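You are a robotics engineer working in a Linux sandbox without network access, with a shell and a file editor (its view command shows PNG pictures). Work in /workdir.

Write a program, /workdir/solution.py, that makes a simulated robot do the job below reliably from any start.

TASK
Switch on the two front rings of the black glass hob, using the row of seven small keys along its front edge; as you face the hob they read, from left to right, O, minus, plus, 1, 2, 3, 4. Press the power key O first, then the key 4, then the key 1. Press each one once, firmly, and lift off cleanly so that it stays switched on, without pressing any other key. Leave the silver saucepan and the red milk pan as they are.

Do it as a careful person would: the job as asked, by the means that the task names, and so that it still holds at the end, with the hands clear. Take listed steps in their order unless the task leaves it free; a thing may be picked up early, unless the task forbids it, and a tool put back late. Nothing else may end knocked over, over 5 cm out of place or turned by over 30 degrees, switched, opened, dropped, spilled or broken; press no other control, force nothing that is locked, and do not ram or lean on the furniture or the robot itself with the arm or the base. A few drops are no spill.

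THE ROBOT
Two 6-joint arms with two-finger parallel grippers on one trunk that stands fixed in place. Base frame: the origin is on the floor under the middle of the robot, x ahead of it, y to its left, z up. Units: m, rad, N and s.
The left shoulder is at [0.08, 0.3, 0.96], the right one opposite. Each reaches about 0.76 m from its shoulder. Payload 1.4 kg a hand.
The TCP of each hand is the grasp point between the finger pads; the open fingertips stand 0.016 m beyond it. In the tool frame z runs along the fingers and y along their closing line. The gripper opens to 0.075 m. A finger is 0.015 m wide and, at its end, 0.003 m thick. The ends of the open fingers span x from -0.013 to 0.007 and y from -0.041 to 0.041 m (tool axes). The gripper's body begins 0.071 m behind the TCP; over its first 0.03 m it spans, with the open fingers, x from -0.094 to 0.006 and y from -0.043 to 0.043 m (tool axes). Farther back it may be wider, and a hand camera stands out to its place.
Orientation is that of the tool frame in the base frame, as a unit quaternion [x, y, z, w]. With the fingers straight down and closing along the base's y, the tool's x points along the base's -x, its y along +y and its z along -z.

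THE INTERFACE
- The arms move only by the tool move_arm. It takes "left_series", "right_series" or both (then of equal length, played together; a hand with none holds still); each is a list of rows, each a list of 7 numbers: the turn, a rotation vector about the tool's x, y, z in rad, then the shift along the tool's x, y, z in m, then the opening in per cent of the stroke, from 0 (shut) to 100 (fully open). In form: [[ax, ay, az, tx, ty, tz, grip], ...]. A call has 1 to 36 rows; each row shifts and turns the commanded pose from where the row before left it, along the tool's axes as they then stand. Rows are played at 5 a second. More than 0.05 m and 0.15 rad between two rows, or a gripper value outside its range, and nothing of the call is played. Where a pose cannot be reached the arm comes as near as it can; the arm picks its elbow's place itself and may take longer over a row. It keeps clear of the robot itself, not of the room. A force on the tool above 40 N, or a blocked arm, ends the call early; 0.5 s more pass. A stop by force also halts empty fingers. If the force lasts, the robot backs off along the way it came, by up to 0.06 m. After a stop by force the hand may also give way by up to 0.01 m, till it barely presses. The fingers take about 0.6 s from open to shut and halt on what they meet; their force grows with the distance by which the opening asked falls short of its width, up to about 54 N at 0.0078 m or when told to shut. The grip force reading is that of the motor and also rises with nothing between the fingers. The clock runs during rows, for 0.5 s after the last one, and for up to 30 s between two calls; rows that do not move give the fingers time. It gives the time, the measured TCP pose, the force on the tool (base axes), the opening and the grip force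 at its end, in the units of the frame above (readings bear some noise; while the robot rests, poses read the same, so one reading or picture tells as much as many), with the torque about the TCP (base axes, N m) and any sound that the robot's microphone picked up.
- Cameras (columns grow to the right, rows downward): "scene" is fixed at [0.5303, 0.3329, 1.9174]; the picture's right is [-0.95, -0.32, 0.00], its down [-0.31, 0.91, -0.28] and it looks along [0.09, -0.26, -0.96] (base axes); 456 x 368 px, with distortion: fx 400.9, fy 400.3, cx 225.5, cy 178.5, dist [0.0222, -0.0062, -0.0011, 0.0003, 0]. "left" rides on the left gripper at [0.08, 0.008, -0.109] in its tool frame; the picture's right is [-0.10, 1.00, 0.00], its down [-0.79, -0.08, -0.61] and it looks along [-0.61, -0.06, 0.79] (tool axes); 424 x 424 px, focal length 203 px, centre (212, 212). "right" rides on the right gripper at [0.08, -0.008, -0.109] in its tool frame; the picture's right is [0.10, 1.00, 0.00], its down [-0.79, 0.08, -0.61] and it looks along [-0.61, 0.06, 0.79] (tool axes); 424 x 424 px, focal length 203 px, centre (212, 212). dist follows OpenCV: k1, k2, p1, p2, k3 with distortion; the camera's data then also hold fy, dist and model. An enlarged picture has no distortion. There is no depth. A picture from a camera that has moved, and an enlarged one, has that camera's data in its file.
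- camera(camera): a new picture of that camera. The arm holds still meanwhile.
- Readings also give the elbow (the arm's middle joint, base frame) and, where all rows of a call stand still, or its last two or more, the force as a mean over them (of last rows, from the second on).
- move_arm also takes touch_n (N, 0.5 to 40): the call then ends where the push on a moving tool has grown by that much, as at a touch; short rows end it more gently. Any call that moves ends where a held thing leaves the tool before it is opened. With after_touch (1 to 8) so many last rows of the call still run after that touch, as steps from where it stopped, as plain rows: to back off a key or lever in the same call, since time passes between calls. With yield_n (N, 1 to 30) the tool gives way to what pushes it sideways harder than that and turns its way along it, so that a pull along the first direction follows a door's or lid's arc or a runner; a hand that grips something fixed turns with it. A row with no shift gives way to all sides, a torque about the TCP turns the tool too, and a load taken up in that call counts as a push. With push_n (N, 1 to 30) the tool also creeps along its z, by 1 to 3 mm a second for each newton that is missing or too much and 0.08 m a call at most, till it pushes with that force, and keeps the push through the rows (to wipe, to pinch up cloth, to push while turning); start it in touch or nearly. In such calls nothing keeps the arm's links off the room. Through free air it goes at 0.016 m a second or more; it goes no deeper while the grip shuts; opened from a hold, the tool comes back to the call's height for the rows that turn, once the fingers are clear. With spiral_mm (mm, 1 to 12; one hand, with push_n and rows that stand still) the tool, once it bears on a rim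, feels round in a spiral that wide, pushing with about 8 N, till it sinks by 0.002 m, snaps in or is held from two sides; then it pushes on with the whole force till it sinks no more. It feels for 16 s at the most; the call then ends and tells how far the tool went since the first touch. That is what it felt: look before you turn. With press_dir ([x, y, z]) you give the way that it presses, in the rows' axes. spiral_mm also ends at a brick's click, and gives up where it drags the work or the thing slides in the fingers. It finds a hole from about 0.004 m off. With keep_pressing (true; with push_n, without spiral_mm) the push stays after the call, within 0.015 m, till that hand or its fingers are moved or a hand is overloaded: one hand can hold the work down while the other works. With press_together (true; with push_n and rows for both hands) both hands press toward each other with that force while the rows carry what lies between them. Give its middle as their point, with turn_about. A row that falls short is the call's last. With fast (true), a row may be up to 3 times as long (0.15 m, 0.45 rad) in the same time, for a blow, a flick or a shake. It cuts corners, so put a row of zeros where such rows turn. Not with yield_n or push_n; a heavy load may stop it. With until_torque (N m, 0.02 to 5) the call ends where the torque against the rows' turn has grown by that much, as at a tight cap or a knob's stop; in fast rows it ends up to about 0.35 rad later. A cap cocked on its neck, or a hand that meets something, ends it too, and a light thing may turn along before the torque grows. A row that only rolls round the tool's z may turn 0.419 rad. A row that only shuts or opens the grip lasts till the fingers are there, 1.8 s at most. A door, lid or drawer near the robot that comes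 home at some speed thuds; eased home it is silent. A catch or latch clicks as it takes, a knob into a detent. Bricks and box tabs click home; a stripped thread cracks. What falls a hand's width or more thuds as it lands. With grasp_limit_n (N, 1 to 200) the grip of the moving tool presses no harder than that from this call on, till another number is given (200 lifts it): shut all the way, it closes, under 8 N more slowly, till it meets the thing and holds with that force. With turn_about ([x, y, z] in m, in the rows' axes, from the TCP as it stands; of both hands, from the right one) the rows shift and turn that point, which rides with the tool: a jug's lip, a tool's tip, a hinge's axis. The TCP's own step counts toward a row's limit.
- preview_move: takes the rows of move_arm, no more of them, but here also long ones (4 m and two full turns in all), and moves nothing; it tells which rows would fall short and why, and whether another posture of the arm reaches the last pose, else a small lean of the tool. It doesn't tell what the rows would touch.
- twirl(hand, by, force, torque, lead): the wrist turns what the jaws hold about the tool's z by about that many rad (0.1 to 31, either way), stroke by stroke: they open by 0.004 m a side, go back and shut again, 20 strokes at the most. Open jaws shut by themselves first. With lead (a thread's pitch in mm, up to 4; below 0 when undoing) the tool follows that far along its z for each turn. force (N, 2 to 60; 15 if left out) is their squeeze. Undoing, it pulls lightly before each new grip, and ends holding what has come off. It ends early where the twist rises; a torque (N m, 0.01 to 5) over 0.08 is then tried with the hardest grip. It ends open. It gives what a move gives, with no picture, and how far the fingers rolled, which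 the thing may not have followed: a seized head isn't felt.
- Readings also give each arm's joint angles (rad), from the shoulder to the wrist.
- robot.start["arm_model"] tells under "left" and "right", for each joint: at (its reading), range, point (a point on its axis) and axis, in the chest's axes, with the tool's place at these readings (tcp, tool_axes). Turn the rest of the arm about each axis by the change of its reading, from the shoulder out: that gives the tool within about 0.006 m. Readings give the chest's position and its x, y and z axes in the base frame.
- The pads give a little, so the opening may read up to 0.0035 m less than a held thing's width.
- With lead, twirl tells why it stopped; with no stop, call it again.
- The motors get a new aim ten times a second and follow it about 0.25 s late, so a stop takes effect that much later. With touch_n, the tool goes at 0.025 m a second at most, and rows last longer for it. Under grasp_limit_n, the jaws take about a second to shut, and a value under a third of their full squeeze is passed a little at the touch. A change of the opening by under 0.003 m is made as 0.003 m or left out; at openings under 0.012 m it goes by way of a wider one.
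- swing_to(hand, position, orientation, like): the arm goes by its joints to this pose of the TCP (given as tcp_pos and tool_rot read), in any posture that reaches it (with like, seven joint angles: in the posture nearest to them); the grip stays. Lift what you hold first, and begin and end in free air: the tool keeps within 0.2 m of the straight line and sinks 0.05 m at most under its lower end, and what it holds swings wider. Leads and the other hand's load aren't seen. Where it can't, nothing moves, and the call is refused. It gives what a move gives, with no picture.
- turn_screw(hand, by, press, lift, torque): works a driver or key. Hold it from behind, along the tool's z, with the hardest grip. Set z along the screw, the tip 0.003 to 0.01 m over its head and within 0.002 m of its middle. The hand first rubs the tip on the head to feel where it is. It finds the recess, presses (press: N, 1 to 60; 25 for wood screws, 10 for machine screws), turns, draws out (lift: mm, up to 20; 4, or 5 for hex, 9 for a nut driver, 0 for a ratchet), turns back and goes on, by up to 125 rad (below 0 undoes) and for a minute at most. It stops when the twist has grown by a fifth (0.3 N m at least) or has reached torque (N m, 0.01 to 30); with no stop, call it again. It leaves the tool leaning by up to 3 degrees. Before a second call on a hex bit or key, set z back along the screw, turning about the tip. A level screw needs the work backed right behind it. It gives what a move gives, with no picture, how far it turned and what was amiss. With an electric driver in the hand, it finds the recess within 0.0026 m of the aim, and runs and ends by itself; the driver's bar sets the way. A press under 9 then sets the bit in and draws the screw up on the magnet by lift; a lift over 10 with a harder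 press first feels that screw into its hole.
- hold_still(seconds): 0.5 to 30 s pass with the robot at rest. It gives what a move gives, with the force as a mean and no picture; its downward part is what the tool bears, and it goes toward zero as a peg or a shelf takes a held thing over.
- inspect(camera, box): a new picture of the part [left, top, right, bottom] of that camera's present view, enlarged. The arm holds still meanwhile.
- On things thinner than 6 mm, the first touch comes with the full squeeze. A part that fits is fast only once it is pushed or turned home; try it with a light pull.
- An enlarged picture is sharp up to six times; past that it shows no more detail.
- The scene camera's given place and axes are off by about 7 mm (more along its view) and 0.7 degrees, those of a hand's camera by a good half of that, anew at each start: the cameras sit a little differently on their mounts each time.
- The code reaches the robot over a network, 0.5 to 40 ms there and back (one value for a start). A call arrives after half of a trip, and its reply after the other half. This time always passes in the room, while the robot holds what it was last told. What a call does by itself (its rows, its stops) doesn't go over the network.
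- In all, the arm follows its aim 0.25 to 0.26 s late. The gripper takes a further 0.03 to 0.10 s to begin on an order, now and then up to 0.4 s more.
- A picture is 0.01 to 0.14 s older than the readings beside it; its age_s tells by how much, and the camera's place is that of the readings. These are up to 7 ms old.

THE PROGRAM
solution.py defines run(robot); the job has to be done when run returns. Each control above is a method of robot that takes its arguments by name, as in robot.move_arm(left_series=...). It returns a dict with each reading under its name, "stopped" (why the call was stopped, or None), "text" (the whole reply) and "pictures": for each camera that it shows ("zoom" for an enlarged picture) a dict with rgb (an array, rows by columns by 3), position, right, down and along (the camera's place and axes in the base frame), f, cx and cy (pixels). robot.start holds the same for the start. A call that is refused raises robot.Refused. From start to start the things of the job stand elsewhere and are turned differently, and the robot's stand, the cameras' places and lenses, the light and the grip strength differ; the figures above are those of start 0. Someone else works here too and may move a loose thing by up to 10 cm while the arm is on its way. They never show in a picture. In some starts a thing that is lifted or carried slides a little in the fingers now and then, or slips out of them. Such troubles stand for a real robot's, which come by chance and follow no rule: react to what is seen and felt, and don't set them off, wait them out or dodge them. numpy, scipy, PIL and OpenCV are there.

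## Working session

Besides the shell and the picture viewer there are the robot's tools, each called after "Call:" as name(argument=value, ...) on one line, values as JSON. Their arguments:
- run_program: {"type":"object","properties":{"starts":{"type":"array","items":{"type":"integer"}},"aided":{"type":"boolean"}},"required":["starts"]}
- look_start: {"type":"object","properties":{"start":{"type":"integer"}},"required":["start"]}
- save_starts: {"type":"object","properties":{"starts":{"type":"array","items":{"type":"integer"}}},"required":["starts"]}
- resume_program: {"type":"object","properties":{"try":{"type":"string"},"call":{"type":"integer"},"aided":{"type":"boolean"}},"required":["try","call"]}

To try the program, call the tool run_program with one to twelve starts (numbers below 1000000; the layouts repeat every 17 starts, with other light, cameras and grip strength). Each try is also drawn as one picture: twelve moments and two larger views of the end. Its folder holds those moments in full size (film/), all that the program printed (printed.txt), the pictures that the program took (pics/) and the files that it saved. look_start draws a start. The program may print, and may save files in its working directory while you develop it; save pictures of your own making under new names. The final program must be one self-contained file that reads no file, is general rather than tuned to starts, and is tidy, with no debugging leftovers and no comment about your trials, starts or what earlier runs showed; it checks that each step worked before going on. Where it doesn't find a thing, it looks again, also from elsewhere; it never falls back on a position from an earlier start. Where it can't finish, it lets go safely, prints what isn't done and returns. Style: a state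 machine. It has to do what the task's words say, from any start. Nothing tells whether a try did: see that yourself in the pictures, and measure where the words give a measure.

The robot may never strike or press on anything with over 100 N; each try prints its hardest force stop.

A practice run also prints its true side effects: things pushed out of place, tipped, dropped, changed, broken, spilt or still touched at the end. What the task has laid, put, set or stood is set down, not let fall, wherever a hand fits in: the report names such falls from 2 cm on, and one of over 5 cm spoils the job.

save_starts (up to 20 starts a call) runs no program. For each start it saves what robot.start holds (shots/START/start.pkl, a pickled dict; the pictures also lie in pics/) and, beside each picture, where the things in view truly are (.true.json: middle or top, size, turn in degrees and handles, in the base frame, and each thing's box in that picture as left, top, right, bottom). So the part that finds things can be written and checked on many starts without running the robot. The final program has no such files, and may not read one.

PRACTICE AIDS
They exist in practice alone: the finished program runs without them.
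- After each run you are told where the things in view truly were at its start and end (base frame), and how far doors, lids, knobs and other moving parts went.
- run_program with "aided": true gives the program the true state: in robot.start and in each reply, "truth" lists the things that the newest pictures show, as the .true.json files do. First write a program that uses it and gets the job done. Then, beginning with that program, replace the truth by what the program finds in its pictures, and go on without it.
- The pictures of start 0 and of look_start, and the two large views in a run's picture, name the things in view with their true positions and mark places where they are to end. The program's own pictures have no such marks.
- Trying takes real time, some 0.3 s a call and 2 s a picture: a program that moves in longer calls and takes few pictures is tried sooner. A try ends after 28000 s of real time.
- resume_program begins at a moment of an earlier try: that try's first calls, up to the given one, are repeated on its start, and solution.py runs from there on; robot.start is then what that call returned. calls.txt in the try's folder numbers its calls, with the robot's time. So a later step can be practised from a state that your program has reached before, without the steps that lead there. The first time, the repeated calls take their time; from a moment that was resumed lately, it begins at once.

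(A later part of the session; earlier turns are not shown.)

Call:
run_program(starts=[0], aided=true)

```text
start 0: the program ran to its end; ended at 14 s after 21 calls; force stops 0; side effects: none; picture: runs/002_start0/film.png
truly, at the start (base frame, m): hob power key middle [0.554, 0.258, 0.911], slid to -0.0 (shut 0.0, open 0.002); hob four zone key middle [0.554, -0.002, 0.911], slid to -0.0 (shut 0.0, open 0.002); hob one zone key middle [0.554, 0.118, 0.911], slid to -0.0 (shut 0.0, open 0.002); hob two zone key middle [0.554, 0.078, 0.911], slid to -0.0 (shut 0.0, open 0.002); hob three zone key middle [0.554, 0.038, 0.911], slid to -0.0 (shut 0.0, open 0.002); hob plus key middle [0.554, 0.178, 0.911], slid to -0.0 (shut 0.0, open 0.002); hob minus key middle [0.554, 0.218, 0.911], slid to -0.0 (shut 0.0, open 0.002); milk pan middle [0.647, 0.047, 0.962], turned -178.0 degrees; saucepan middle [0.798, 0.256, 0.97], turned 0.0 degrees; oven function knob middle [0.498, 0.276, 0.8], turned to -0.0 degrees (shut 0.0, open 180.0); oven temperature knob middle [0.498, -0.022, 0.8], turned to -0.0 degrees (shut 0.0, open 260.0); oven manual middle [0.735, 0.515, 0.915], turned 42.0 degrees; fridge door middle [0.527, -0.665, 1.065], turned to 0.0 degrees (shut 0.0, open 100.0); oven door middle [0.517, 0.128, 0.509], turned to -0.0 degrees (shut 0.0, open 86.0)
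truly, at the end (base frame, m): hob power key middle [0.554, 0.258, 0.911], slid to -0.0 (shut 0.0, open 0.002); hob four zone key middle [0.554, -0.002, 0.911], slid to -0.0 (shut 0.0, open 0.002); hob one zone key middle [0.554, 0.118, 0.911], slid to -0.0 (shut 0.0, open 0.002); hob two zone key middle [0.554, 0.078, 0.911], slid to -0.0 (shut 0.0, open 0.002); hob three zone key middle [0.554, 0.038, 0.911], slid to -0.0 (shut 0.0, open 0.002); hob plus key middle [0.554, 0.178, 0.911], slid to -0.0 (shut 0.0, open 0.002); hob minus key middle [0.554, 0.218, 0.911], slid to -0.0 (shut 0.0, open 0.002); milk pan middle [0.647, 0.047, 0.962], turned -178.0 degrees; saucepan middle [0.798, 0.256, 0.97], turned 0.0 degrees; oven temperature knob middle [0.498, -0.022, 0.8], turned to -0.0 degrees (shut 0.0, open 260.0); fridge door middle [0.527, -0.665, 1.065], turned to 0.0 degrees (shut 0.0, open 100.0)
truly, parts that move: hob power key slides from 0 (shut) to 2 (open) mm: -0 at the start, -0 to -0 on the way, -0 at the end; hob four zone key slides from 0 (shut) to 2 (open) mm: -0 at the start, -0 to -0 on the way, -0 at the end; hob one zone key slides from 0 (shut) to 2 (open) mm: -0 at the start, -0 to -0 on the way, -0 at the end; hob two zone key slides from 0 (shut) to 2 (open) mm: -0 at the start, -0 to -0 on the way, -0 at the end; hob three zone key slides from 0 (shut) to 2 (open) mm: -0 at the start, -0 to -0 on the way, -0 at the end; hob plus key slides from 0 (shut) to 2 (open) mm: -0 at the start, -0 to -0 on the way, -0 at the end; hob minus key slides from 0 (shut) to 2 (open) mm: -0 at the start, -0 to -0 on the way, -0 at the end; oven function knob turns from 0 (shut) to 180 (open) degrees: -0 at the start, -0 to -0 on the way, -0 at the end
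ray([-0.3103,  0.9089, -0.2785]), 'along': array([ 0.09  , -0.2636, -0.9604]), 'f': 932.8, 'cx': -76.4, 'cy': 115.2, 'age_s': 0.081, 'rgb': (373, 456, 3)}
every row is in reach
CMD [0.434 0.118 1.2  ] [0.54167522 0.54167522 0.45451948 0.45451948]
clock: 8.3
left_tcp_pos: [0.4324, 0.1194, 1.1781]
left_tool_rot: [0.538, 0.543, 0.453, 0.459]
left_force: [-1.0, 0.9, 0.2]
left_moment: [-0.1, 0.01, -0.04]
left_finger_gap: 0.0
left_grasp_force: 41.9
left_joint angles: [0.822, -0.143, 0.0, 1.941, 0.019, 2.377, -1.381]
left_elbow: [0.048, 0.3129, 1.2212]
right_tcp_pos: [0.3983, -0.2974, 0.8844]
right_tool_rot: [-0.004, 1.0, 0.003, 0.003]
right_force: [-0.2, -0.1, -0.1]
right_moment: [0.05, 0.01, 0.0]
right_finger_gap: 0.0749
right_grasp_force: 0.0
right_joint angles: [0.005, 0.468, 0.0, 1.627, 1.04, 1.566, -0.003]
right_elbow: [0.199, -0.2991, 1.196]
left joints allow a turn about the tool's z of: [0.524, -3.491]
chest position: [-0.0, 0.0002, 0.96]
chest axes: [[1.0, 0.0, 0.0], [0.0, 1.0, 0.0], [0.0, 0.0, 1.0]] []
2.33 times; it has an f, cx and cy of its own {'position': array([0.5303, 0.3329, 1.9174]), 'right': array([-0.9464, -0.3231,  0.    ]), 'down': array([-0.3103,  0.9089, -0.2785]), 'along': array([ 0.09  , -0.2636, -0.9604]), 'f': 932.8, 'cx': -76.4, 'cy': 115.2, 'age_s': 0.077, 'rgb': (373, 456, 3)}
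every row is in reach
CMD [0.434 0.118 1.2  ] [-0.54167522  0.54167522 -0.45451948  0.45451948]
clock: 14.5
left_tcp_pos: [0.4329, 0.1167, 1.1744]
left_tool_rot: [-0.539, 0.543, -0.454, 0.456]
left_force: [1.1, -0.7, -0.2]
left_moment: [-0.01, -0.01, -0.04]
left_finger_gap: 0.0
left_grasp_force: 41.9
left_joint angles: [0.585, -0.361, 0.0, 2.126, 0.012, 2.143, 1.679]
left_elbow: [-0.001, 0.34, 1.207]
right_tcp_pos: [0.3983, -0.2975, 0.8844]
right_tool_rot: [-0.004, 1.0, 0.003, 0.003]
right_force: [0.2, 0.2, 0.3]
right_moment: [-0.01, 0.04, -0.03]
right_finger_gap: 0.0749
right_grasp_force: 0.1
right_joint angles: [0.005, 0.468, 0.0, 1.627, 1.04, 1.566, -0.003]
right_elbow: [0.199, -0.2991, 1.196]
left joints allow a turn about the tool's z of: [3.665, -0.349]
chest position: [-0.0, 0.0002, 0.96]
chest axes: [[1.0, 0.0, 0.0], [0.0, 1.0, 0.0], [0.0, 0.0, 1.0]] []
2.33 times; it has an f, cx and cy of its own {'position': array([0.5303, 0.3329, 1.9174]), 'right': array([-0.9464, -0.3231,  0.    ]), 'down': array([-0.3103,  0.9089, -0.2785]), 'along': array([ 0.09  , -0.2636, -0.9604]), 'f': 932.8, 'cx': -76.4, 'cy': 115.2, 'age_s': 0.082, 'rgb': (373, 456, 3)}
```

```bash
cd /workdir/runs/002_start0; ls . pics film; cat calls.txt; grep -v -E "^right_|^chest" printed.txt | cut -c1-400 | head -70
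```

```text
.:
calls.txt
film
film.png
pics
printed.txt
solution.py

film:
00_0s.png
01_0s.png
02_5s.png
03_5s.png
04_5s.png
05_5s.png
06_14s.png
07_14s.png
08_14s.png
09_14s.png
10_14s.png
11_14s.png

pics:
000_left.json
000_left.png
000_right.json
000_right.png
000_scene.json
000_scene.png
001_zoom.json
001_zoom.png
002_zoom.json
002_zoom.png
003_zoom.json
003_zoom.png
004_zoom.json
004_zoom.png
008_left.json
008_left.png
009_zoom.json
009_zoom.png
013_left.json
013_left.png
014_zoom.json
014_zoom.png
017_left.json
017_left.png
018_zoom.json
018_zoom.png
022_left.json
022_left.png
023_zoom.json
023_zoom.png
1 0.0 s inspect
2 0.0 s inspect
3 0.1 s inspect
4 0.1 s inspect
5 1.4 s move_arm
6 1.4 s preview_move
7 3.3 s move_arm
8 3.3 s camera
9 3.3 s inspect
10 3.3 s preview_move
11 5.0 s move_arm
12 5.0 s camera
13 5.0 s inspect
14 5.0 s preview_move
15 8.3 s move_arm
16 8.3 s camera
17 8.4 s inspect
18 8.4 s preview_move
19 14.5 s move_arm
20 14.5 s camera
21 14.5 s inspect
[{'name': 'hob power key', 'centre': [0.554, 0.258, 0.911], 'handles': [[0.554, 0.258, 0.913]], 'moves': 'slides', 'axis': [0.0, 0.0, -1.0], 'now': -0.0, 'shut_open': [0.0, 0.002]}, {'name': 'hob four zone key', 'centre': [0.554, -0.002, 0.911], 'handles': [[0.554, -0.002, 0.913]], 'moves': 'slides', 'axis': [0.0, 0.0, -1.0], 'now': -0.0, 'shut_open': [0.0, 0.002]}, {'name': 'hob one zone key', 'c
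2.66 times; it has an f, cx and cy of its own {'position': array([0.5303, 0.3329, 1.9174]), 'right': array([-0.9464, -0.3231,  0.    ]), 'down': array([-0.3103,  0.9089, -0.2785]), 'along': array([ 0.09  , -0.2636, -0.9604]), 'f': 1066.1, 'cx': 181.4, 'cy': 107.6, 'age_s': 0.082, 'rgb': (373, 456, 3)}
6.20 times; it has an f, cx and cy of its own {'position': array([0.5303, 0.3329, 1.9174]), 'right': array([-0.9464, -0.3231,  0.    ]), 'down': array([-0.3103,  0.9089, -0.2785]), 'along': array([ 0.09  , -0.2636, -0.9604]), 'f': 2484.0, 'cx': 119.4, 'cy': 3.0, 'age_s': 0.092, 'rgb': (373, 456, 3)}
2.66 times; it has an f, cx and cy of its own {'position': array([0.5303, 0.3329, 1.9174]), 'right': array([-0.9464, -0.3231,  0.    ]), 'down': array([-0.3103,  0.9089, -0.2785]), 'along': array([ 0.09  , -0.2636, -0.9604]), 'f': 1066.1, 'cx': 247.9, 'cy': 219.3, 'age_s': 0.102, 'rgb': (373, 456, 3)}
2.66 times; it has an f, cx and cy of its own {'position': array([0.5303, 0.3329, 1.9174]), 'right': array([-0.9464, -0.3231,  0.    ]), 'down': array([-0.3103,  0.9089, -0.2785]), 'along': array([ 0.09  , -0.2636, -0.9604]), 'f': 1066.1, 'cx': 483.8, 'cy': 62.5, 'age_s': 0.102, 'rgb': (373, 456, 3)}
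clock: 1.4
left_tcp_pos: [0.3955, 0.3006, 1.0095]
left_tool_rot: [0.003, 1.0, 0.003, 0.002]
left_force: [-5.3, -0.8, -3.4]
left_moment: [0.02, -0.06, 0.03]
left_finger_gap: 0.0
left_grasp_force: 41.7
left_joint angles: [0.002, 0.433, 0.0, 1.176, 1.525, 1.576, -0.005]
left_elbow: [0.1909, 0.3001, 1.2001]
left hand out of reach, approached as far as the arm can: row 4 (row 4: joint 4 at its end (1 is at the shoulder); short by 0.026 m and 0.0 rad)
left joints allow a turn about the tool's z of: [2.094, -2.094]
every row is in reach
CMD [0.434 0.118 1.   ] [0.         0.92387953 0.         0.38268343]
clock: 3.3
left_tcp_pos: [0.4328, 0.1168, 0.9745]
left_tool_rot: [0.003, 0.926, -0.002, 0.379]
left_force: [2.0, -0.9, 1.5]
left_moment: [0.04, 0.09, -0.09]
left_finger_gap: 0.0
left_grasp_force: 41.6
left_joint angles: [0.565, 0.093, 0.0, 1.885, 0.468, 1.953, 0.421]
left_elbow: [0.098, 0.2759, 1.2228]
left joints allow a turn about the tool's z of: [2.618, -1.571]
2.33 times; it has an f, cx and cy of its own {'position': array([0.5303, 0.3329, 1.9174]), 'right': array([-0.9464, -0.3231,  0.    ]), 'down': array([-0.3103,  0.9089, -0.2785]), 'along': array([ 0.09  , -0.2636, -0.9604]), 'f': 932.8, 'cx': -0.3, 'cy': 89.6, 'age_s': 0.085, 'rgb': (373, 456, 3)}
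every row is in reach
CMD [0.434 0.118 1.2  ] [0.         0.76604444 0.         0.64278761]
clock: 5.0
left_tcp_pos: [0.4299, 0.1181, 1.165]
left_tool_rot: [0.001, 0.771, 0.002, 0.637]
left_force: [-1.1, 2.0, -3.0]
left_moment: [-0.06, 0.02, -0.04]
left_finger_gap: 0.0
left_grasp_force: 42.0
left_joint angles: [0.703, -0.225, 0.0, 1.874, 0.169, 2.258, 0.155]
left_elbow: [0.0301, 0.3249, 1.217]
left joints allow a turn about the tool's z of: [2.094, -1.92]
2.33 times; it has an f, cx and cy of its own {'position': array([0.5303, 0.3329, 1.9174]), 'right': array([-0.9464, -0.3231,  0.    ]), 'down': array([-0.3103,  0.9089, -0.2785]), 'along': array([ 0.09  , -0.2636, -0.9604]), 'f': 932.8, 'cx': -76.4, 'cy': 115.2, 'age_s': 0.081, 'rgb': (373, 456, 3)}
every row is in reach
CMD [0.434 0.118 1.2  ] [0.54167522 0.54167522 0.45451948 0.45451948]
clock: 8.3
left_tcp_pos: [0.4324, 0.1194, 1.1781]
left_tool_rot: [0.538, 0.543, 0.453, 0.459]
left_force: [-1.0, 0.9, 0.2]
left_moment: [-0.1, 0.01, -0.04]
left_finger_gap: 0.0
left_grasp_force: 41.9
left_joint angles: [0.822, -0.143, 0.0, 1.941, 0.019, 2.377, -1.381]
left_elbow: [0.048, 0.3129, 1.2212]
left joints allow a turn about the tool's z of: [0.524, -3.491]
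2.33 times; it has an f, cx and cy of its own {'position': array([0.5303, 0.3329, 1.9174]), 'right': array([-0.9464, -0.3231,  0.    ]), 'down': array([-0.3103,  0.9089, -0.2785]), 'along': array([ 0.09  , -0.2636, -0.9604]), 'f': 932.8, 'cx': -76.4, 'cy': 115.2, 'age_s': 0.077, 'rgb': (373, 456, 3)}
every row is in reach
CMD [0.434 0.118 1.2  ] [-0.54167522  0.54167522 -0.45451948  0.45451948]
clock: 14.5
left_tcp_pos: [0.4329, 0.1167, 1.1744]
left_tool_rot: [-0.539, 0.543, -0.454, 0.456]
left_force: [1.1, -0.7, -0.2]
left_moment: [-0.01, -0.01, -0.04]
left_finger_gap: 0.0
left_grasp_force: 41.9
left_joint angles: [0.585, -0.361, 0.0, 2.126, 0.012, 2.143, 1.679]
left_elbow: [-0.001, 0.34, 1.207]
left joints allow a turn about the tool's z of: [3.665, -0.349]
2.33 times; it has an f, cx and cy of its own {'position': array([0.5303, 0.3329, 1.9174]), 'right': array([-0.9464, -0.3231,  0.    ]), 'down': array([-0.3103,  0.9089, -0.2785]), 'along': array([ 0.09  , -0.2636, -0.9604]), 'f': 932.8, 'cx': -76.4, 'cy': 115.2, 'age_s': 0.082, 'rgb': (373, 456, 3)}
```

View /workdir/runs/002_start0/film.png

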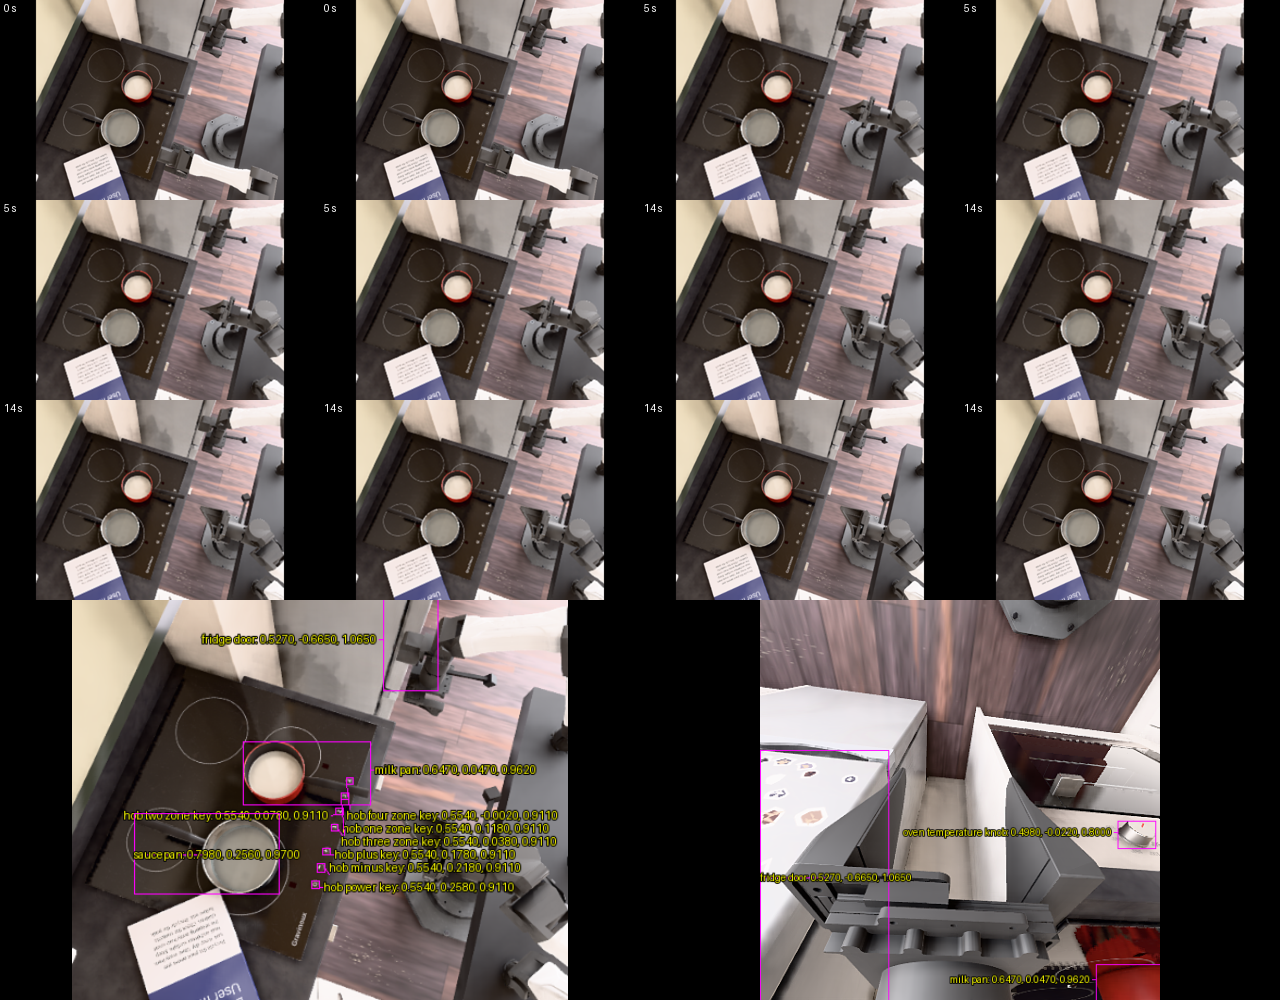

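```bash
cd /workdir; cat > dev/tile.py <<'E'
import sys,cv2,numpy as np
out=sys.argv[1]; n=int(sys.argv[2]); fs=sys.argv[3:]
ims=[cv2.imread(f) for f in fs]
H=max(i.shape[0] for i in ims);W=max(i.shape[1] for i in ims)
rows=(len(ims)+n-1)//n
M=np.zeros((rows*H,n*W,3),np.uint8)
for k,(i,f) in enumerate(zip(ims,fs)):
    y,x=k//n*H,k%n*W
    M[y:y+i.shape[0],x:x+i.shape[1]]=i
    cv2.putText(M,f.split('/')[-1][:-4],(x+3,y+14),0,0.45,(0,255,0),1)
cv2.imwrite(out,M)
E
P=runs/002_start0/pics; python3 dev/tile.py dev/a.png 2 $P/00[1-4]_zoom.png; python3 dev/tile.py dev/b.png 4 $P/0{08,13,17,22}_left.png $P/0{09,14,18,23}_zoom.png
```

```text
(no output)
```

View /workdir/dev/a.png

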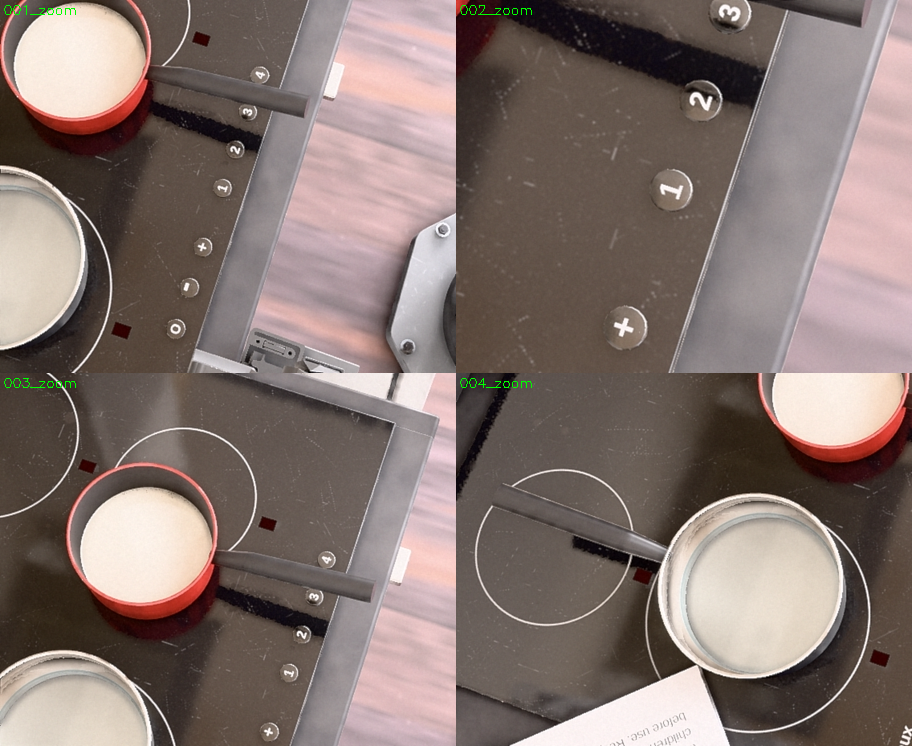

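View /workdir/dev/b.png

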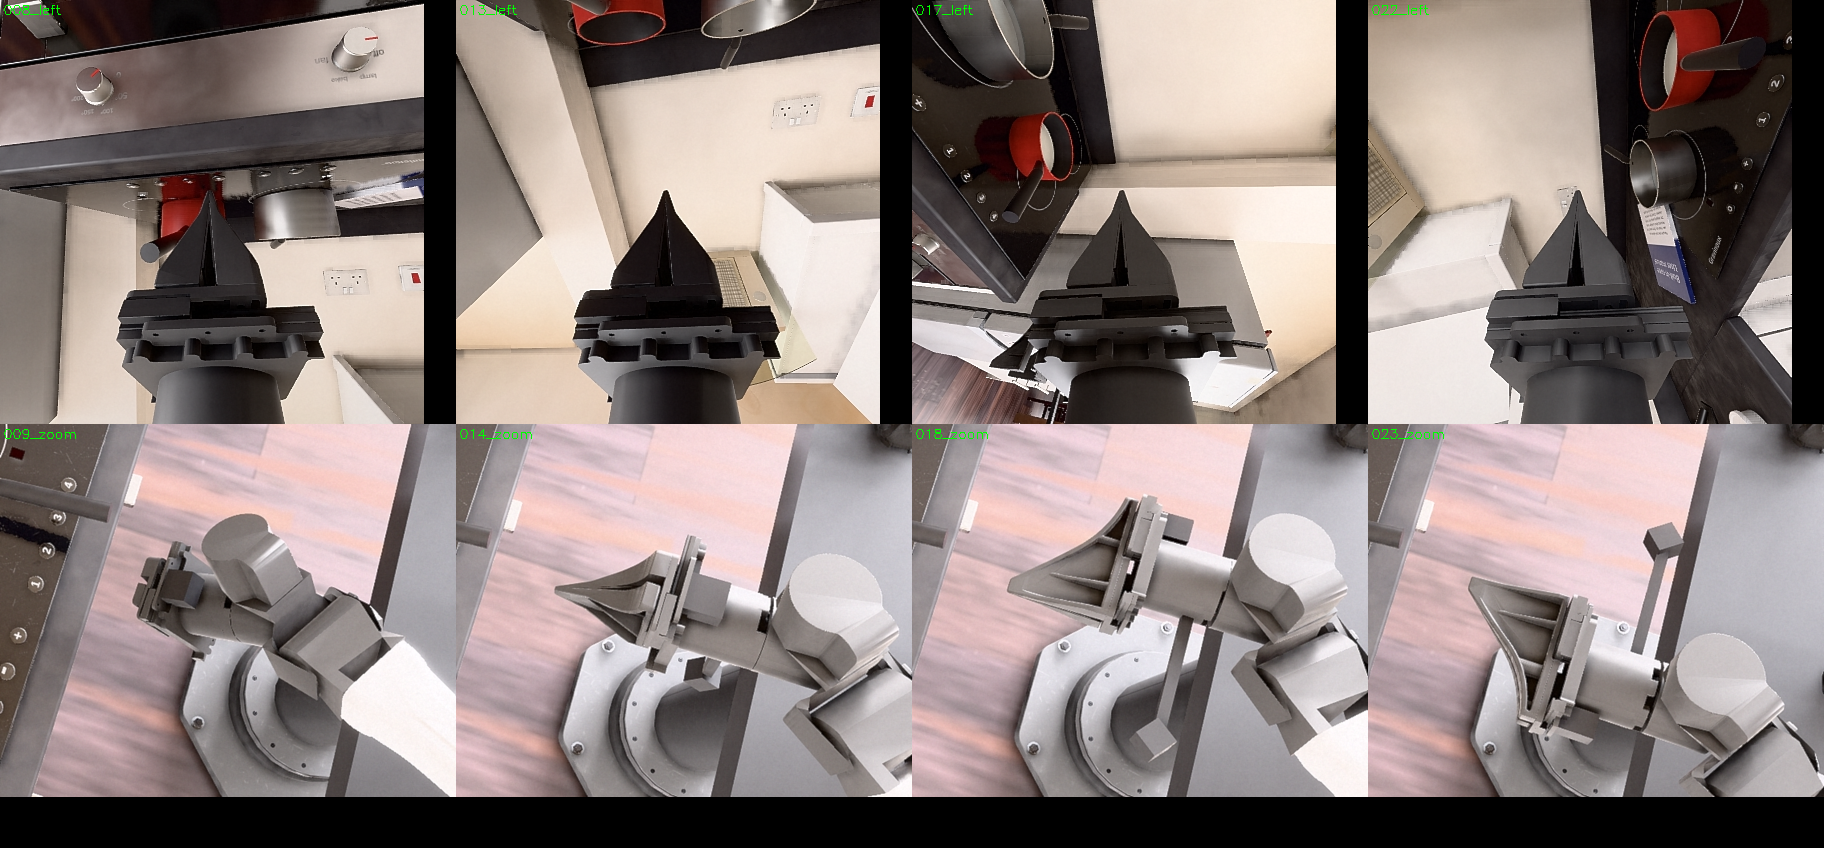

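```bash
cd /workdir; cat > dev/rect_tool.py <<'E'
import json,cv2,numpy as np
from scipy.spatial.transform import Rotation as Rot
P='runs/002_start0/pics/'
def proj(p,X):
    d=X-np.array(p['position']); z=d@np.array(p['along'])
    return np.stack([p['cx']+p['f']*(d@np.array(p['right']))/z,p['cy']+p['f']*(d@np.array(p['down']))/z],-1)
outs=[]
for n,pos,q,ax,off in [('014',[0.4299,0.1181,1.165],[0.001,0.771,0.002,0.637],1,[-0.044,0,0]),('018',[0.4324,0.1194,1.1781],[0.538,0.543,0.453,0.459],0,[0,0,0]),('023',[0.4329,0.1167,1.1744],[-0.539,0.543,-0.454,0.456],0,[0,0,0])]:
    im=cv2.imread(P+n+'_zoom.png');p=json.load(open(P+n+'_zoom.json'));R=Rot.from_quat(q).as_matrix()
    s=0.0005
    a=np.arange(-0.14,0.14,s);z=np.arange(0.05,-0.28,-s)
    A,Z=np.meshgrid(a,z)
    X=np.array(pos)+R@off+A[...,None]*R[:,ax]+Z[...,None]*R[:,2]
    uv=proj(p,X).astype(np.float32)
    o=cv2.remap(im,uv[...,0],uv[...,1],cv2.INTER_CUBIC)
    for v in np.arange(-0.12,0.13,0.02):
        x=int(round((v+0.14)/s));o[::4,x]=(0,0,255);cv2.putText(o,'%d'%round(v*1000),(x-10,12),0,0.35,(255,0,0),1)
    for v in np.arange(0.04,-0.27,-0.02):
        y=int(round((0.05-v)/s));o[y,::4]=(0,0,255);cv2.putText(o,'%d'%round(v*1000),(0,y),0,0.35,(255,0,0),1)
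    outs.append(o)
cv2.imwrite('dev/a.png',np.hstack(outs))
E
python3 dev/rect_tool.py
```

```text
(no output)
```

View /workdir/dev/a.png

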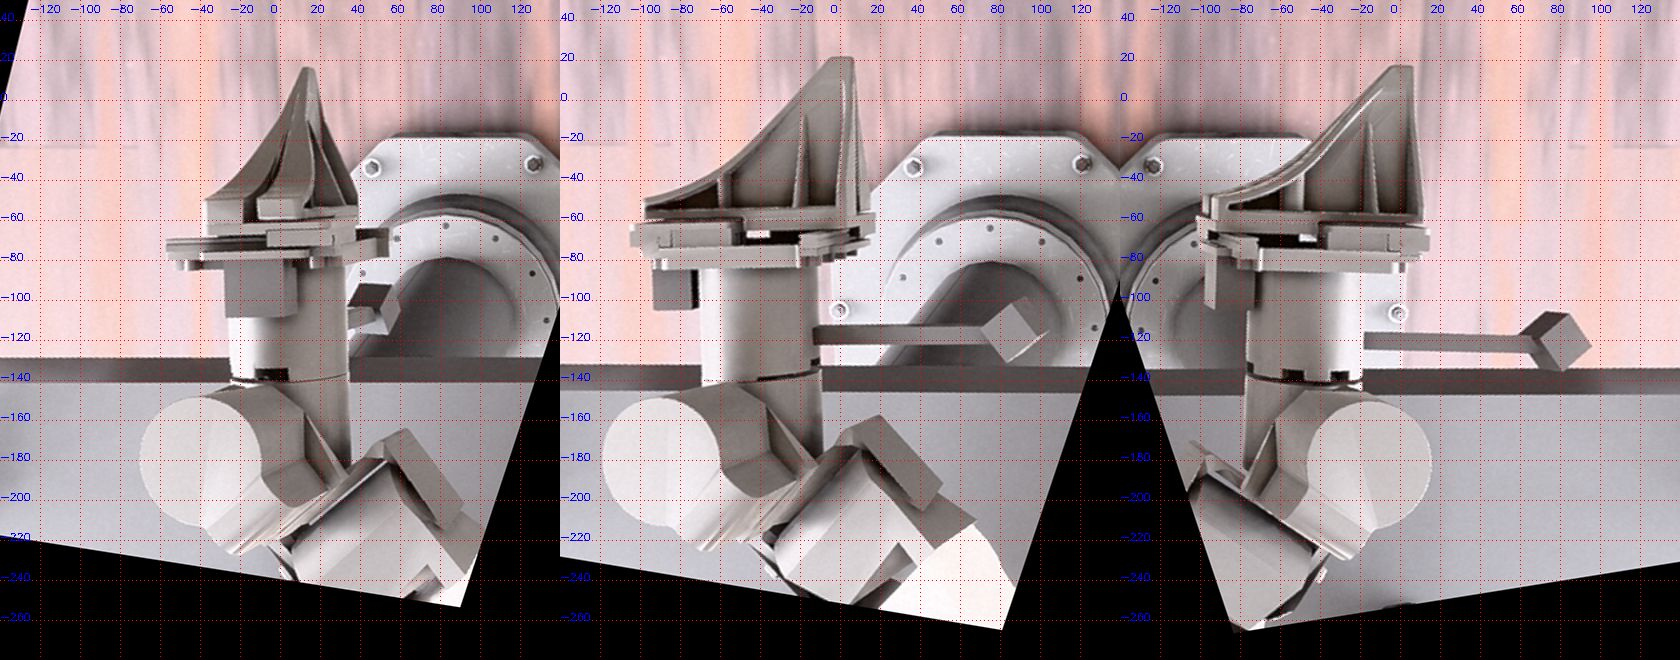

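```bash
cd /workdir; cat > solution.py <<'E'
import numpy as np, pickle
from scipy.spatial.transform import Rotation as Rot
np.set_printoptions(precision=4,suppress=True)
def proj(p,P):
    d=np.asarray(P)-p['position']; z=d@p['along']
    return np.array([p['cx']+p['f']*(d@p['right'])/z,p['cy']+p['f']*(d@p['down'])/z])
def zoom(robot,sc,P,h,cam='scene'):
    u,v=proj(sc,P)
    return robot.inspect(camera=cam,box=[int(u-h),int(v-h),int(u+h),int(v+h)])
def pose(r,h): return np.array(r[h+'_tcp_pos']),Rot.from_quat(r[h+'_tool_rot'])
def rows(p0,R0,p1,R1,g,step=0.04):
    rv=(R0.inv()*R1).as_rotvec(); n=int(max(1,np.ceil(np.linalg.norm(p1-p0)/step),np.ceil(np.linalg.norm(rv)/0.12)))
    out=[];R=R0
    for i in range(n):
        out.append([*(rv/n),*R.inv().apply((p1-p0)/n),g]); R=R*Rot.from_rotvec(rv/n)
    return [[float(x) for x in r] for r in out]
TIP=np.array([0.004,0,0.016])
def show(tag,r):
    p,R=pose(r,'left')
    extra=[l for l in r['text'].split('\n') if not l.startswith(('left_','right_','chest','clock','left joints allow'))]
    print(tag,'t',r['clock'],'tip',p+R.apply(TIP),'F',r['left_force'],'stop',r['stopped'],extra,[(t['name'],t['now']) for t in r.get('truth',[]) if 'key' in t['name'] and abs(t['now'])>1e-5],[k for k in r if not k.startswith(('left_','right_','chest'))])
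def run(robot):
    T={t['name']:t for t in robot.start['truth']}
    sc=robot.start['pictures']['scene']
    p,R=pose(robot.start,'left')
    down=Rot.from_quat([0,1,0,0])
    def go(P,R1,step=0.04,**kw):
        nonlocal p,R
        r=robot.move_arm(left_series=rows(p,R,P,R1,0,step),**kw); p,R=P,R1
        return r
    show('up',go(p+[-0.02,0,0.09],R))
    K1=np.array(T['hob one zone key']['handles'][0])
    zoom(robot,sc,K1+[0.1,0,0],100)
    R1=Rot.from_euler('y',-25,degrees=True)*down
    for name in ['power','four zone','one zone']:
        K=np.array(T['hob %s key'%name]['handles'][0]); G=K-R1.apply(TIP)
        print('==',name,K)
        show('pre',go(G+[-0.03,0,0.07],R1))
        robot.camera(camera='left')
        r=go(G+[0,0,0.025],R1);show('hover',r)
        for i in range(2):
            r=go(p+(G+[0,0,0.02]-pose(r,'left')[0]),R1);show('corr',r)
        h=robot.camera(camera='left')['pictures']['left']
        zoom(robot,h,K,60,'left')
        r=go(p+[0,0,-0.04],R1,0.004,touch_n=6);show('touch',r)
        h=robot.camera(camera='left');show('cam',h);h=h['pictures']['left']
        zoom(robot,h,K,60,'left')
        r=robot.hold_still(seconds=0.5);show('hold',r)
        p=pose(r,'left')[0]
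        r=go(p+[0,0,0.03],R1);show('lift',r)
        robot.camera(camera='left')
        r=go(p+[-0.1,0,0.03],R1);show('back',r)
        zoom(robot,sc,K1+[0.1,0,0],100)
E
```

```text
(no output)
```

Call:
run_program(starts=[7], aided=true)

```text
start 7: the program crashed; ended at 6 s after 11 calls; force stops 0; side effects: none; picture: runs/003_start7/film.png
truly, at the start (base frame, m): hob power key middle [0.554, 0.258, 0.911], slid to -0.0 (shut 0.0, open 0.002); hob four zone key middle [0.554, -0.002, 0.911], slid to -0.0 (shut 0.0, open 0.002); hob one zone key middle [0.554, 0.118, 0.911], slid to -0.0 (shut 0.0, open 0.002); hob two zone key middle [0.554, 0.078, 0.911], slid to -0.0 (shut 0.0, open 0.002); hob three zone key middle [0.554, 0.038, 0.911], slid to -0.0 (shut 0.0, open 0.002); hob plus key middle [0.554, 0.178, 0.911], slid to -0.0 (shut 0.0, open 0.002); hob minus key middle [0.554, 0.218, 0.911], slid to -0.0 (shut 0.0, open 0.002); milk pan middle [0.706, 0.013, 0.962], turned -31.0 degrees; saucepan middle [0.798, 0.256, 0.97], turned 0.0 degrees; oven function knob middle [0.498, 0.276, 0.8], turned to -0.0 degrees (shut 0.0, open 180.0); oven temperature knob middle [0.498, -0.022, 0.8], turned to -0.0 degrees (shut 0.0, open 260.0); oven manual middle [0.735, 0.515, 0.915], turned 42.0 degrees; fridge door middle [0.527, -0.665, 1.065], turned to 0.0 degrees (shut 0.0, open 100.0); oven door middle [0.517, 0.128, 0.509], turned to -0.0 degrees (shut 0.0, open 86.0)
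truly, at the end (base frame, m): hob power key middle [0.554, 0.258, 0.911], slid to -0.0 (shut 0.0, open 0.002); hob four zone key middle [0.554, -0.002, 0.911], slid to -0.0 (shut 0.0, open 0.002); hob one zone key middle [0.554, 0.118, 0.911], slid to -0.0 (shut 0.0, open 0.002); hob two zone key middle [0.554, 0.078, 0.911], slid to -0.0 (shut 0.0, open 0.002); hob three zone key middle [0.554, 0.038, 0.911], slid to -0.0 (shut 0.0, open 0.002); hob plus key middle [0.554, 0.178, 0.911], slid to -0.0 (shut 0.0, open 0.002); hob minus key middle [0.554, 0.218, 0.911], slid to -0.0 (shut 0.0, open 0.002); milk pan middle [0.706, 0.013, 0.962], turned -31.0 degrees; saucepan middle [0.798, 0.256, 0.97], turned 0.0 degrees; oven function knob middle [0.498, 0.276, 0.8], turned to -0.0 degrees (shut 0.0, open 180.0); oven temperature knob middle [0.498, -0.022, 0.8], turned to -0.0 degrees (shut 0.0, open 260.0); oven manual middle [0.735, 0.515, 0.915], turned 42.0 degrees; fridge door middle [0.527, -0.665, 1.065], turned to 0.0 degrees (shut 0.0, open 100.0)
truly, parts that move: hob power key slides from 0 (shut) to 2 (open) mm: -0 at the start, -0 to -0 on the way, -0 at the end; hob four zone key slides from 0 (shut) to 2 (open) mm: -0 at the start, -0 to -0 on the way, -0 at the end; hob one zone key slides from 0 (shut) to 2 (open) mm: -0 at the start, -0 to -0 on the way, -0 at the end; hob two zone key slides from 0 (shut) to 2 (open) mm: -0 at the start, -0 to -0 on the way, -0 at the end; hob three zone key slides from 0 (shut) to 2 (open) mm: -0 at the start, -0 to -0 on the way, -0 at the end; hob plus key slides from 0 (shut) to 2 (open) mm: -0 at the start, -0 to -0 on the way, -0 at the end; hob minus key slides from 0 (shut) to 2 (open) mm: -0 at the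 start, -0 to -0 on the way, -0 at the end; oven function knob turns from 0 (shut) to 180 (open) degrees: -0 at the start, -0 to -0 on the way, -0 at the end
up t 1.1 tip [0.3736 0.2998 0.9544] F [-1.4, 0.9, -2.6] stop None [] [] ['stopped', 'text', 'clock', "left joints allow a turn about the tool's z of", 'truth', 'pictures']
== power [0.554 0.258 0.913]
pre t 2.5 tip [0.5218 0.2586 0.9855] F [-11.0, 2.3, -4.6] stop None [] [] ['stopped', 'text', 'clock', "left joints allow a turn about the tool's z of", 'truth', 'pictures']
hover t 3.5 tip [0.5497 0.2585 0.94  ] F [-8.3, 0.8, -2.3] stop None [] [] ['stopped', 'text', 'clock', "left joints allow a turn about the tool's z of", 'truth', 'pictures']
corr t 4.2 tip [0.5549 0.2576 0.9336] F [-10.8, 0.8, -3.1] stop None [] [] ['stopped', 'text', 'clock', "left joints allow a turn about the tool's z of", 'truth', 'pictures']
corr t 4.9 tip [0.5565 0.2573 0.9339] F [-1.7, -0.2, 0.8] stop None [] [] ['stopped', 'text', 'clock', "left joints allow a turn about the tool's z of", 'truth', 'pictures']
touch t 5.8 tip [0.5553 0.2573 0.932 ] F [-2.9, 0.0, -1.1] stop stopped in row 2 (left hand): the force on the tool changed by as much as was asked; the commanded pose now lies on the row's line, as far along as the tool got ["stopped in row 2 (left hand): the force on the tool changed by as much as was asked; the commanded pose now lies on the row's line, as far along as the tool got"] [] ['stopped', 'text', 'clock', "left joints allow a turn about the tool's z of", 'stopped in row 2 (left hand)', 'truth', 'pictures']
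Traceback (most recent call last):
  File "solution.py", line 46, in run
    h=robot.camera(camera='left');show('cam',h);h=h['pictures']['left']
                                  ~~~~^^^^^^^^^
  File "solution.py", line 19, in show
    p,R=pose(r,'left')
        ~~~~^^^^^^^^^^
  File "solution.py", line 10, in pose
    def pose(r,h): return np.array(r[h+'_tcp_pos']),Rot.from_quat(r[h+'_tool_rot'])
                                   ~^^^^^^^^^^^^^^
KeyError: 'left_tcp_pos'
```

```bash
cd /workdir; python3 - <<'E'
s=open('solution.py').read()
s=s.replace(",[k for k in r if not k.startswith(('left_','right_','chest'))])",")")
a=s.index("        r=go(p+[0,0,-0.04]"); b=s.index("        r=go(p+[-0.1")
s=s[:a]+"""        r=go(p+[0,0,-0.010],R1);show('dn',r)
        for i in range(14):
            r=go(p+[0,0,-0.003],R1);show('dn cmd %.4f'%(p+R1.apply(TIP))[2],r)
            if abs(r['left_force'][2])>18: break
        h=robot.camera(camera='left');print(h['text']);h=h['pictures']['left']
        zoom(robot,h,K,60,'left')
        r=robot.hold_still(seconds=0.5);show('hold',r)
        r=go(p+[0,0,0.05],R1);show('lift',r)
        robot.camera(camera='left')
"""+s[b:]
open('solution.py','w').write(s)
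E
```

```text
(no output)
```

Call:
run_program(starts=[7], aided=true)

```text
start 7: the program ran to its end; ended at 56 s after 89 calls; force stops 0; side effects: none; picture: runs/004_start7/film.png
truly, at the start (base frame, m): hob power key middle [0.554, 0.258, 0.911], slid to -0.0 (shut 0.0, open 0.002); hob four zone key middle [0.554, -0.002, 0.911], slid to -0.0 (shut 0.0, open 0.002); hob one zone key middle [0.554, 0.118, 0.911], slid to -0.0 (shut 0.0, open 0.002); hob two zone key middle [0.554, 0.078, 0.911], slid to -0.0 (shut 0.0, open 0.002); hob three zone key middle [0.554, 0.038, 0.911], slid to -0.0 (shut 0.0, open 0.002); hob plus key middle [0.554, 0.178, 0.911], slid to -0.0 (shut 0.0, open 0.002); hob minus key middle [0.554, 0.218, 0.911], slid to -0.0 (shut 0.0, open 0.002); milk pan middle [0.706, 0.013, 0.962], turned -31.0 degrees; saucepan middle [0.798, 0.256, 0.97], turned 0.0 degrees; oven function knob middle [0.498, 0.276, 0.8], turned to -0.0 degrees (shut 0.0, open 180.0); oven temperature knob middle [0.498, -0.022, 0.8], turned to -0.0 degrees (shut 0.0, open 260.0); oven manual middle [0.735, 0.515, 0.915], turned 42.0 degrees; fridge door middle [0.527, -0.665, 1.065], turned to 0.0 degrees (shut 0.0, open 100.0); oven door middle [0.517, 0.128, 0.509], turned to -0.0 degrees (shut 0.0, open 86.0)
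truly, at the end (base frame, m): hob power key middle [0.554, 0.258, 0.911], slid to -0.0 (shut 0.0, open 0.002); hob four zone key middle [0.554, -0.002, 0.911], slid to -0.0 (shut 0.0, open 0.002); hob one zone key middle [0.554, 0.118, 0.911], slid to -0.0 (shut 0.0, open 0.002); hob two zone key middle [0.554, 0.078, 0.911], slid to -0.0 (shut 0.0, open 0.002); hob three zone key middle [0.554, 0.038, 0.911], slid to -0.0 (shut 0.0, open 0.002); hob plus key middle [0.554, 0.178, 0.911], slid to -0.0 (shut 0.0, open 0.002); hob minus key middle [0.554, 0.218, 0.911], slid to -0.0 (shut 0.0, open 0.002); milk pan middle [0.706, 0.013, 0.962], turned -31.0 degrees; saucepan middle [0.798, 0.256, 0.97], turned 0.0 degrees; oven temperature knob middle [0.498, -0.022, 0.8], turned to -0.0 degrees (shut 0.0, open 260.0); oven function knob middle [0.498, 0.276, 0.8], turned to -0.0 degrees (shut 0.0, open 180.0); fridge door middle [0.527, -0.665, 1.065], turned to 0.0 degrees (shut 0.0, open 100.0)
truly, parts that move: hob power key slides from 0 (shut) to 2 (open) mm: -0 at the start, -0 to 1.4 on the way, -0 at the end; hob four zone key slides from 0 (shut) to 2 (open) mm: -0 at the start, -0 to -0 on the way, -0 at the end; hob one zone key slides from 0 (shut) to 2 (open) mm: -0 at the start, -0 to 1.4 on the way, -0 at the end; hob two zone key slides from 0 (shut) to 2 (open) mm: -0 at the start, -0 to -0 on the way, -0 at the end; hob three zone key slides from 0 (shut) to 2 (open) mm: -0 at the start, -0 to -0 on the way, -0 at the end; hob plus key slides from 0 (shut) to 2 (open) mm: -0 at the start, -0 to -0 on the way, -0 at the end; hob minus key slides from 0 (shut) to 2 (open) mm: -0 at the start, -0 to -0 on the way, -0 at the end; oven function knob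 turns from 0 (shut) to 180 (open) degrees: -0 at the start, -0 to -0 on the way, -0 at the end
F [2.1, -2.8, 10.6] stop None [] []
taken
hold t 35.1 tip [0.5369 0.0484 0.9153] F [3.0, -1.7, 11.9] stop None [] []
lift t 36.0 tip [0.5372 0.0471 0.9322] F [-7.8, 4.1, -1.7] stop None [] []
back t 37.2 tip [0.4387 0.0478 0.9634] F [6.5, -4.9, 2.7] stop None [] []
== one zone [0.554 0.118 0.913]
pre t 38.9 tip [0.4727 0.2677 0.9822] F [2.7, -0.8, -1.6] stop None [] []
hover t 40.1 tip [0.5035 0.2664 0.9507] F [4.7, 0.0, 3.0] stop None [] []
corr t 41.4 tip [0.5544 0.1185 0.9302] F [-12.2, 4.9, -4.2] stop None [] []
corr t 42.1 tip [0.5542 0.1177 0.9315] F [-9.2, 3.8, -3.6] stop None [] []
dn t 42.9 tip [0.5536 0.1182 0.9207] F [3.4, -1.4, 2.7] stop None [] []
dn cmd 0.9101 t 43.6 tip [0.5537 0.1182 0.9167] F [7.3, -3.1, 3.2] stop None ['heard: click'] [('hob one zone key', 0.0011)]
dn cmd 0.9071 t 44.3 tip [0.5536 0.1179 0.9162] F [6.0, -2.1, 3.9] stop None [] [('hob one zone key', 0.0014)]
dn cmd 0.9041 t 45.0 tip [0.5536 0.1177 0.916 ] F [5.6, -2.0, 4.6] stop None [] [('hob one zone key', 0.0014)]
dn cmd 0.9011 t 45.8 tip [0.5537 0.1181 0.9158] F [5.3, -1.6, 5.4] stop None [] [('hob one zone key', 0.0014)]
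dn cmd 0.8981 t 46.5 tip [0.5538 0.1181 0.9158] F [6.0, -2.8, 5.8] stop None [] [('hob one zone key', 0.0014)]
dn cmd 0.8951 t 47.2 tip [0.5538 0.118  0.9155] F [5.4, -2.4, 7.0] stop None [] [('hob one zone key', 0.0014)]
dn cmd 0.8921 t 48.0 tip [0.5539 0.1186 0.9156] F [4.2, -1.9, 7.2] stop None [] [('hob one zone key', 0.0014)]
dn cmd 0.8891 t 48.7 tip [0.5536 0.1174 0.9156] F [7.8, -2.9, 8.4] stop None [] [('hob one zone key', 0.0014)]
dn cmd 0.8861 t 49.4 tip [0.5537 0.118  0.915 ] F [3.9, -1.4, 8.8] stop None [] [('hob one zone key', 0.0014)]
dn cmd 0.8831 t 50.1 tip [0.5537 0.1177 0.9148] F [3.9, -1.9, 10.5] stop None [] [('hob one zone key', 0.0014)]
dn cmd 0.8801 t 50.8 tip [0.5538 0.1177 0.9145] F [-1.9, -0.8, 9.0] stop None [] [('hob one zone key', 0.0014)]
dn cmd 0.8771 t 51.6 tip [0.554  0.1185 0.9144] F [4.1, -2.2, 13.0] stop None [] [('hob one zone key', 0.0014)]
dn cmd 0.8741 t 52.3 tip [0.5538 0.1181 0.9144] F [2.9, -2.2, 12.5] stop None [] [('hob one zone key', 0.0014)]
dn cmd 0.8711 t 53.0 tip [0.5539 0.1182 0.9142] F [3.2, -1.2, 13.9] stop None [] [('hob one zone key', 0.0014)]
taken
hold t 54.1 tip [0.5539 0.1182 0.9143] F [2.7, -1.4, 12.3] stop None [] [('hob one zone key', 0.0014)]
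lift t 55.0 tip [0.5527 0.1186 0.9258] F [-0.6, 0.3, -1.3] stop None [] []
back t 56.1 tip [0.452  0.1181 0.9514] F [5.9, -3.7, 1.8] stop None [] []
```

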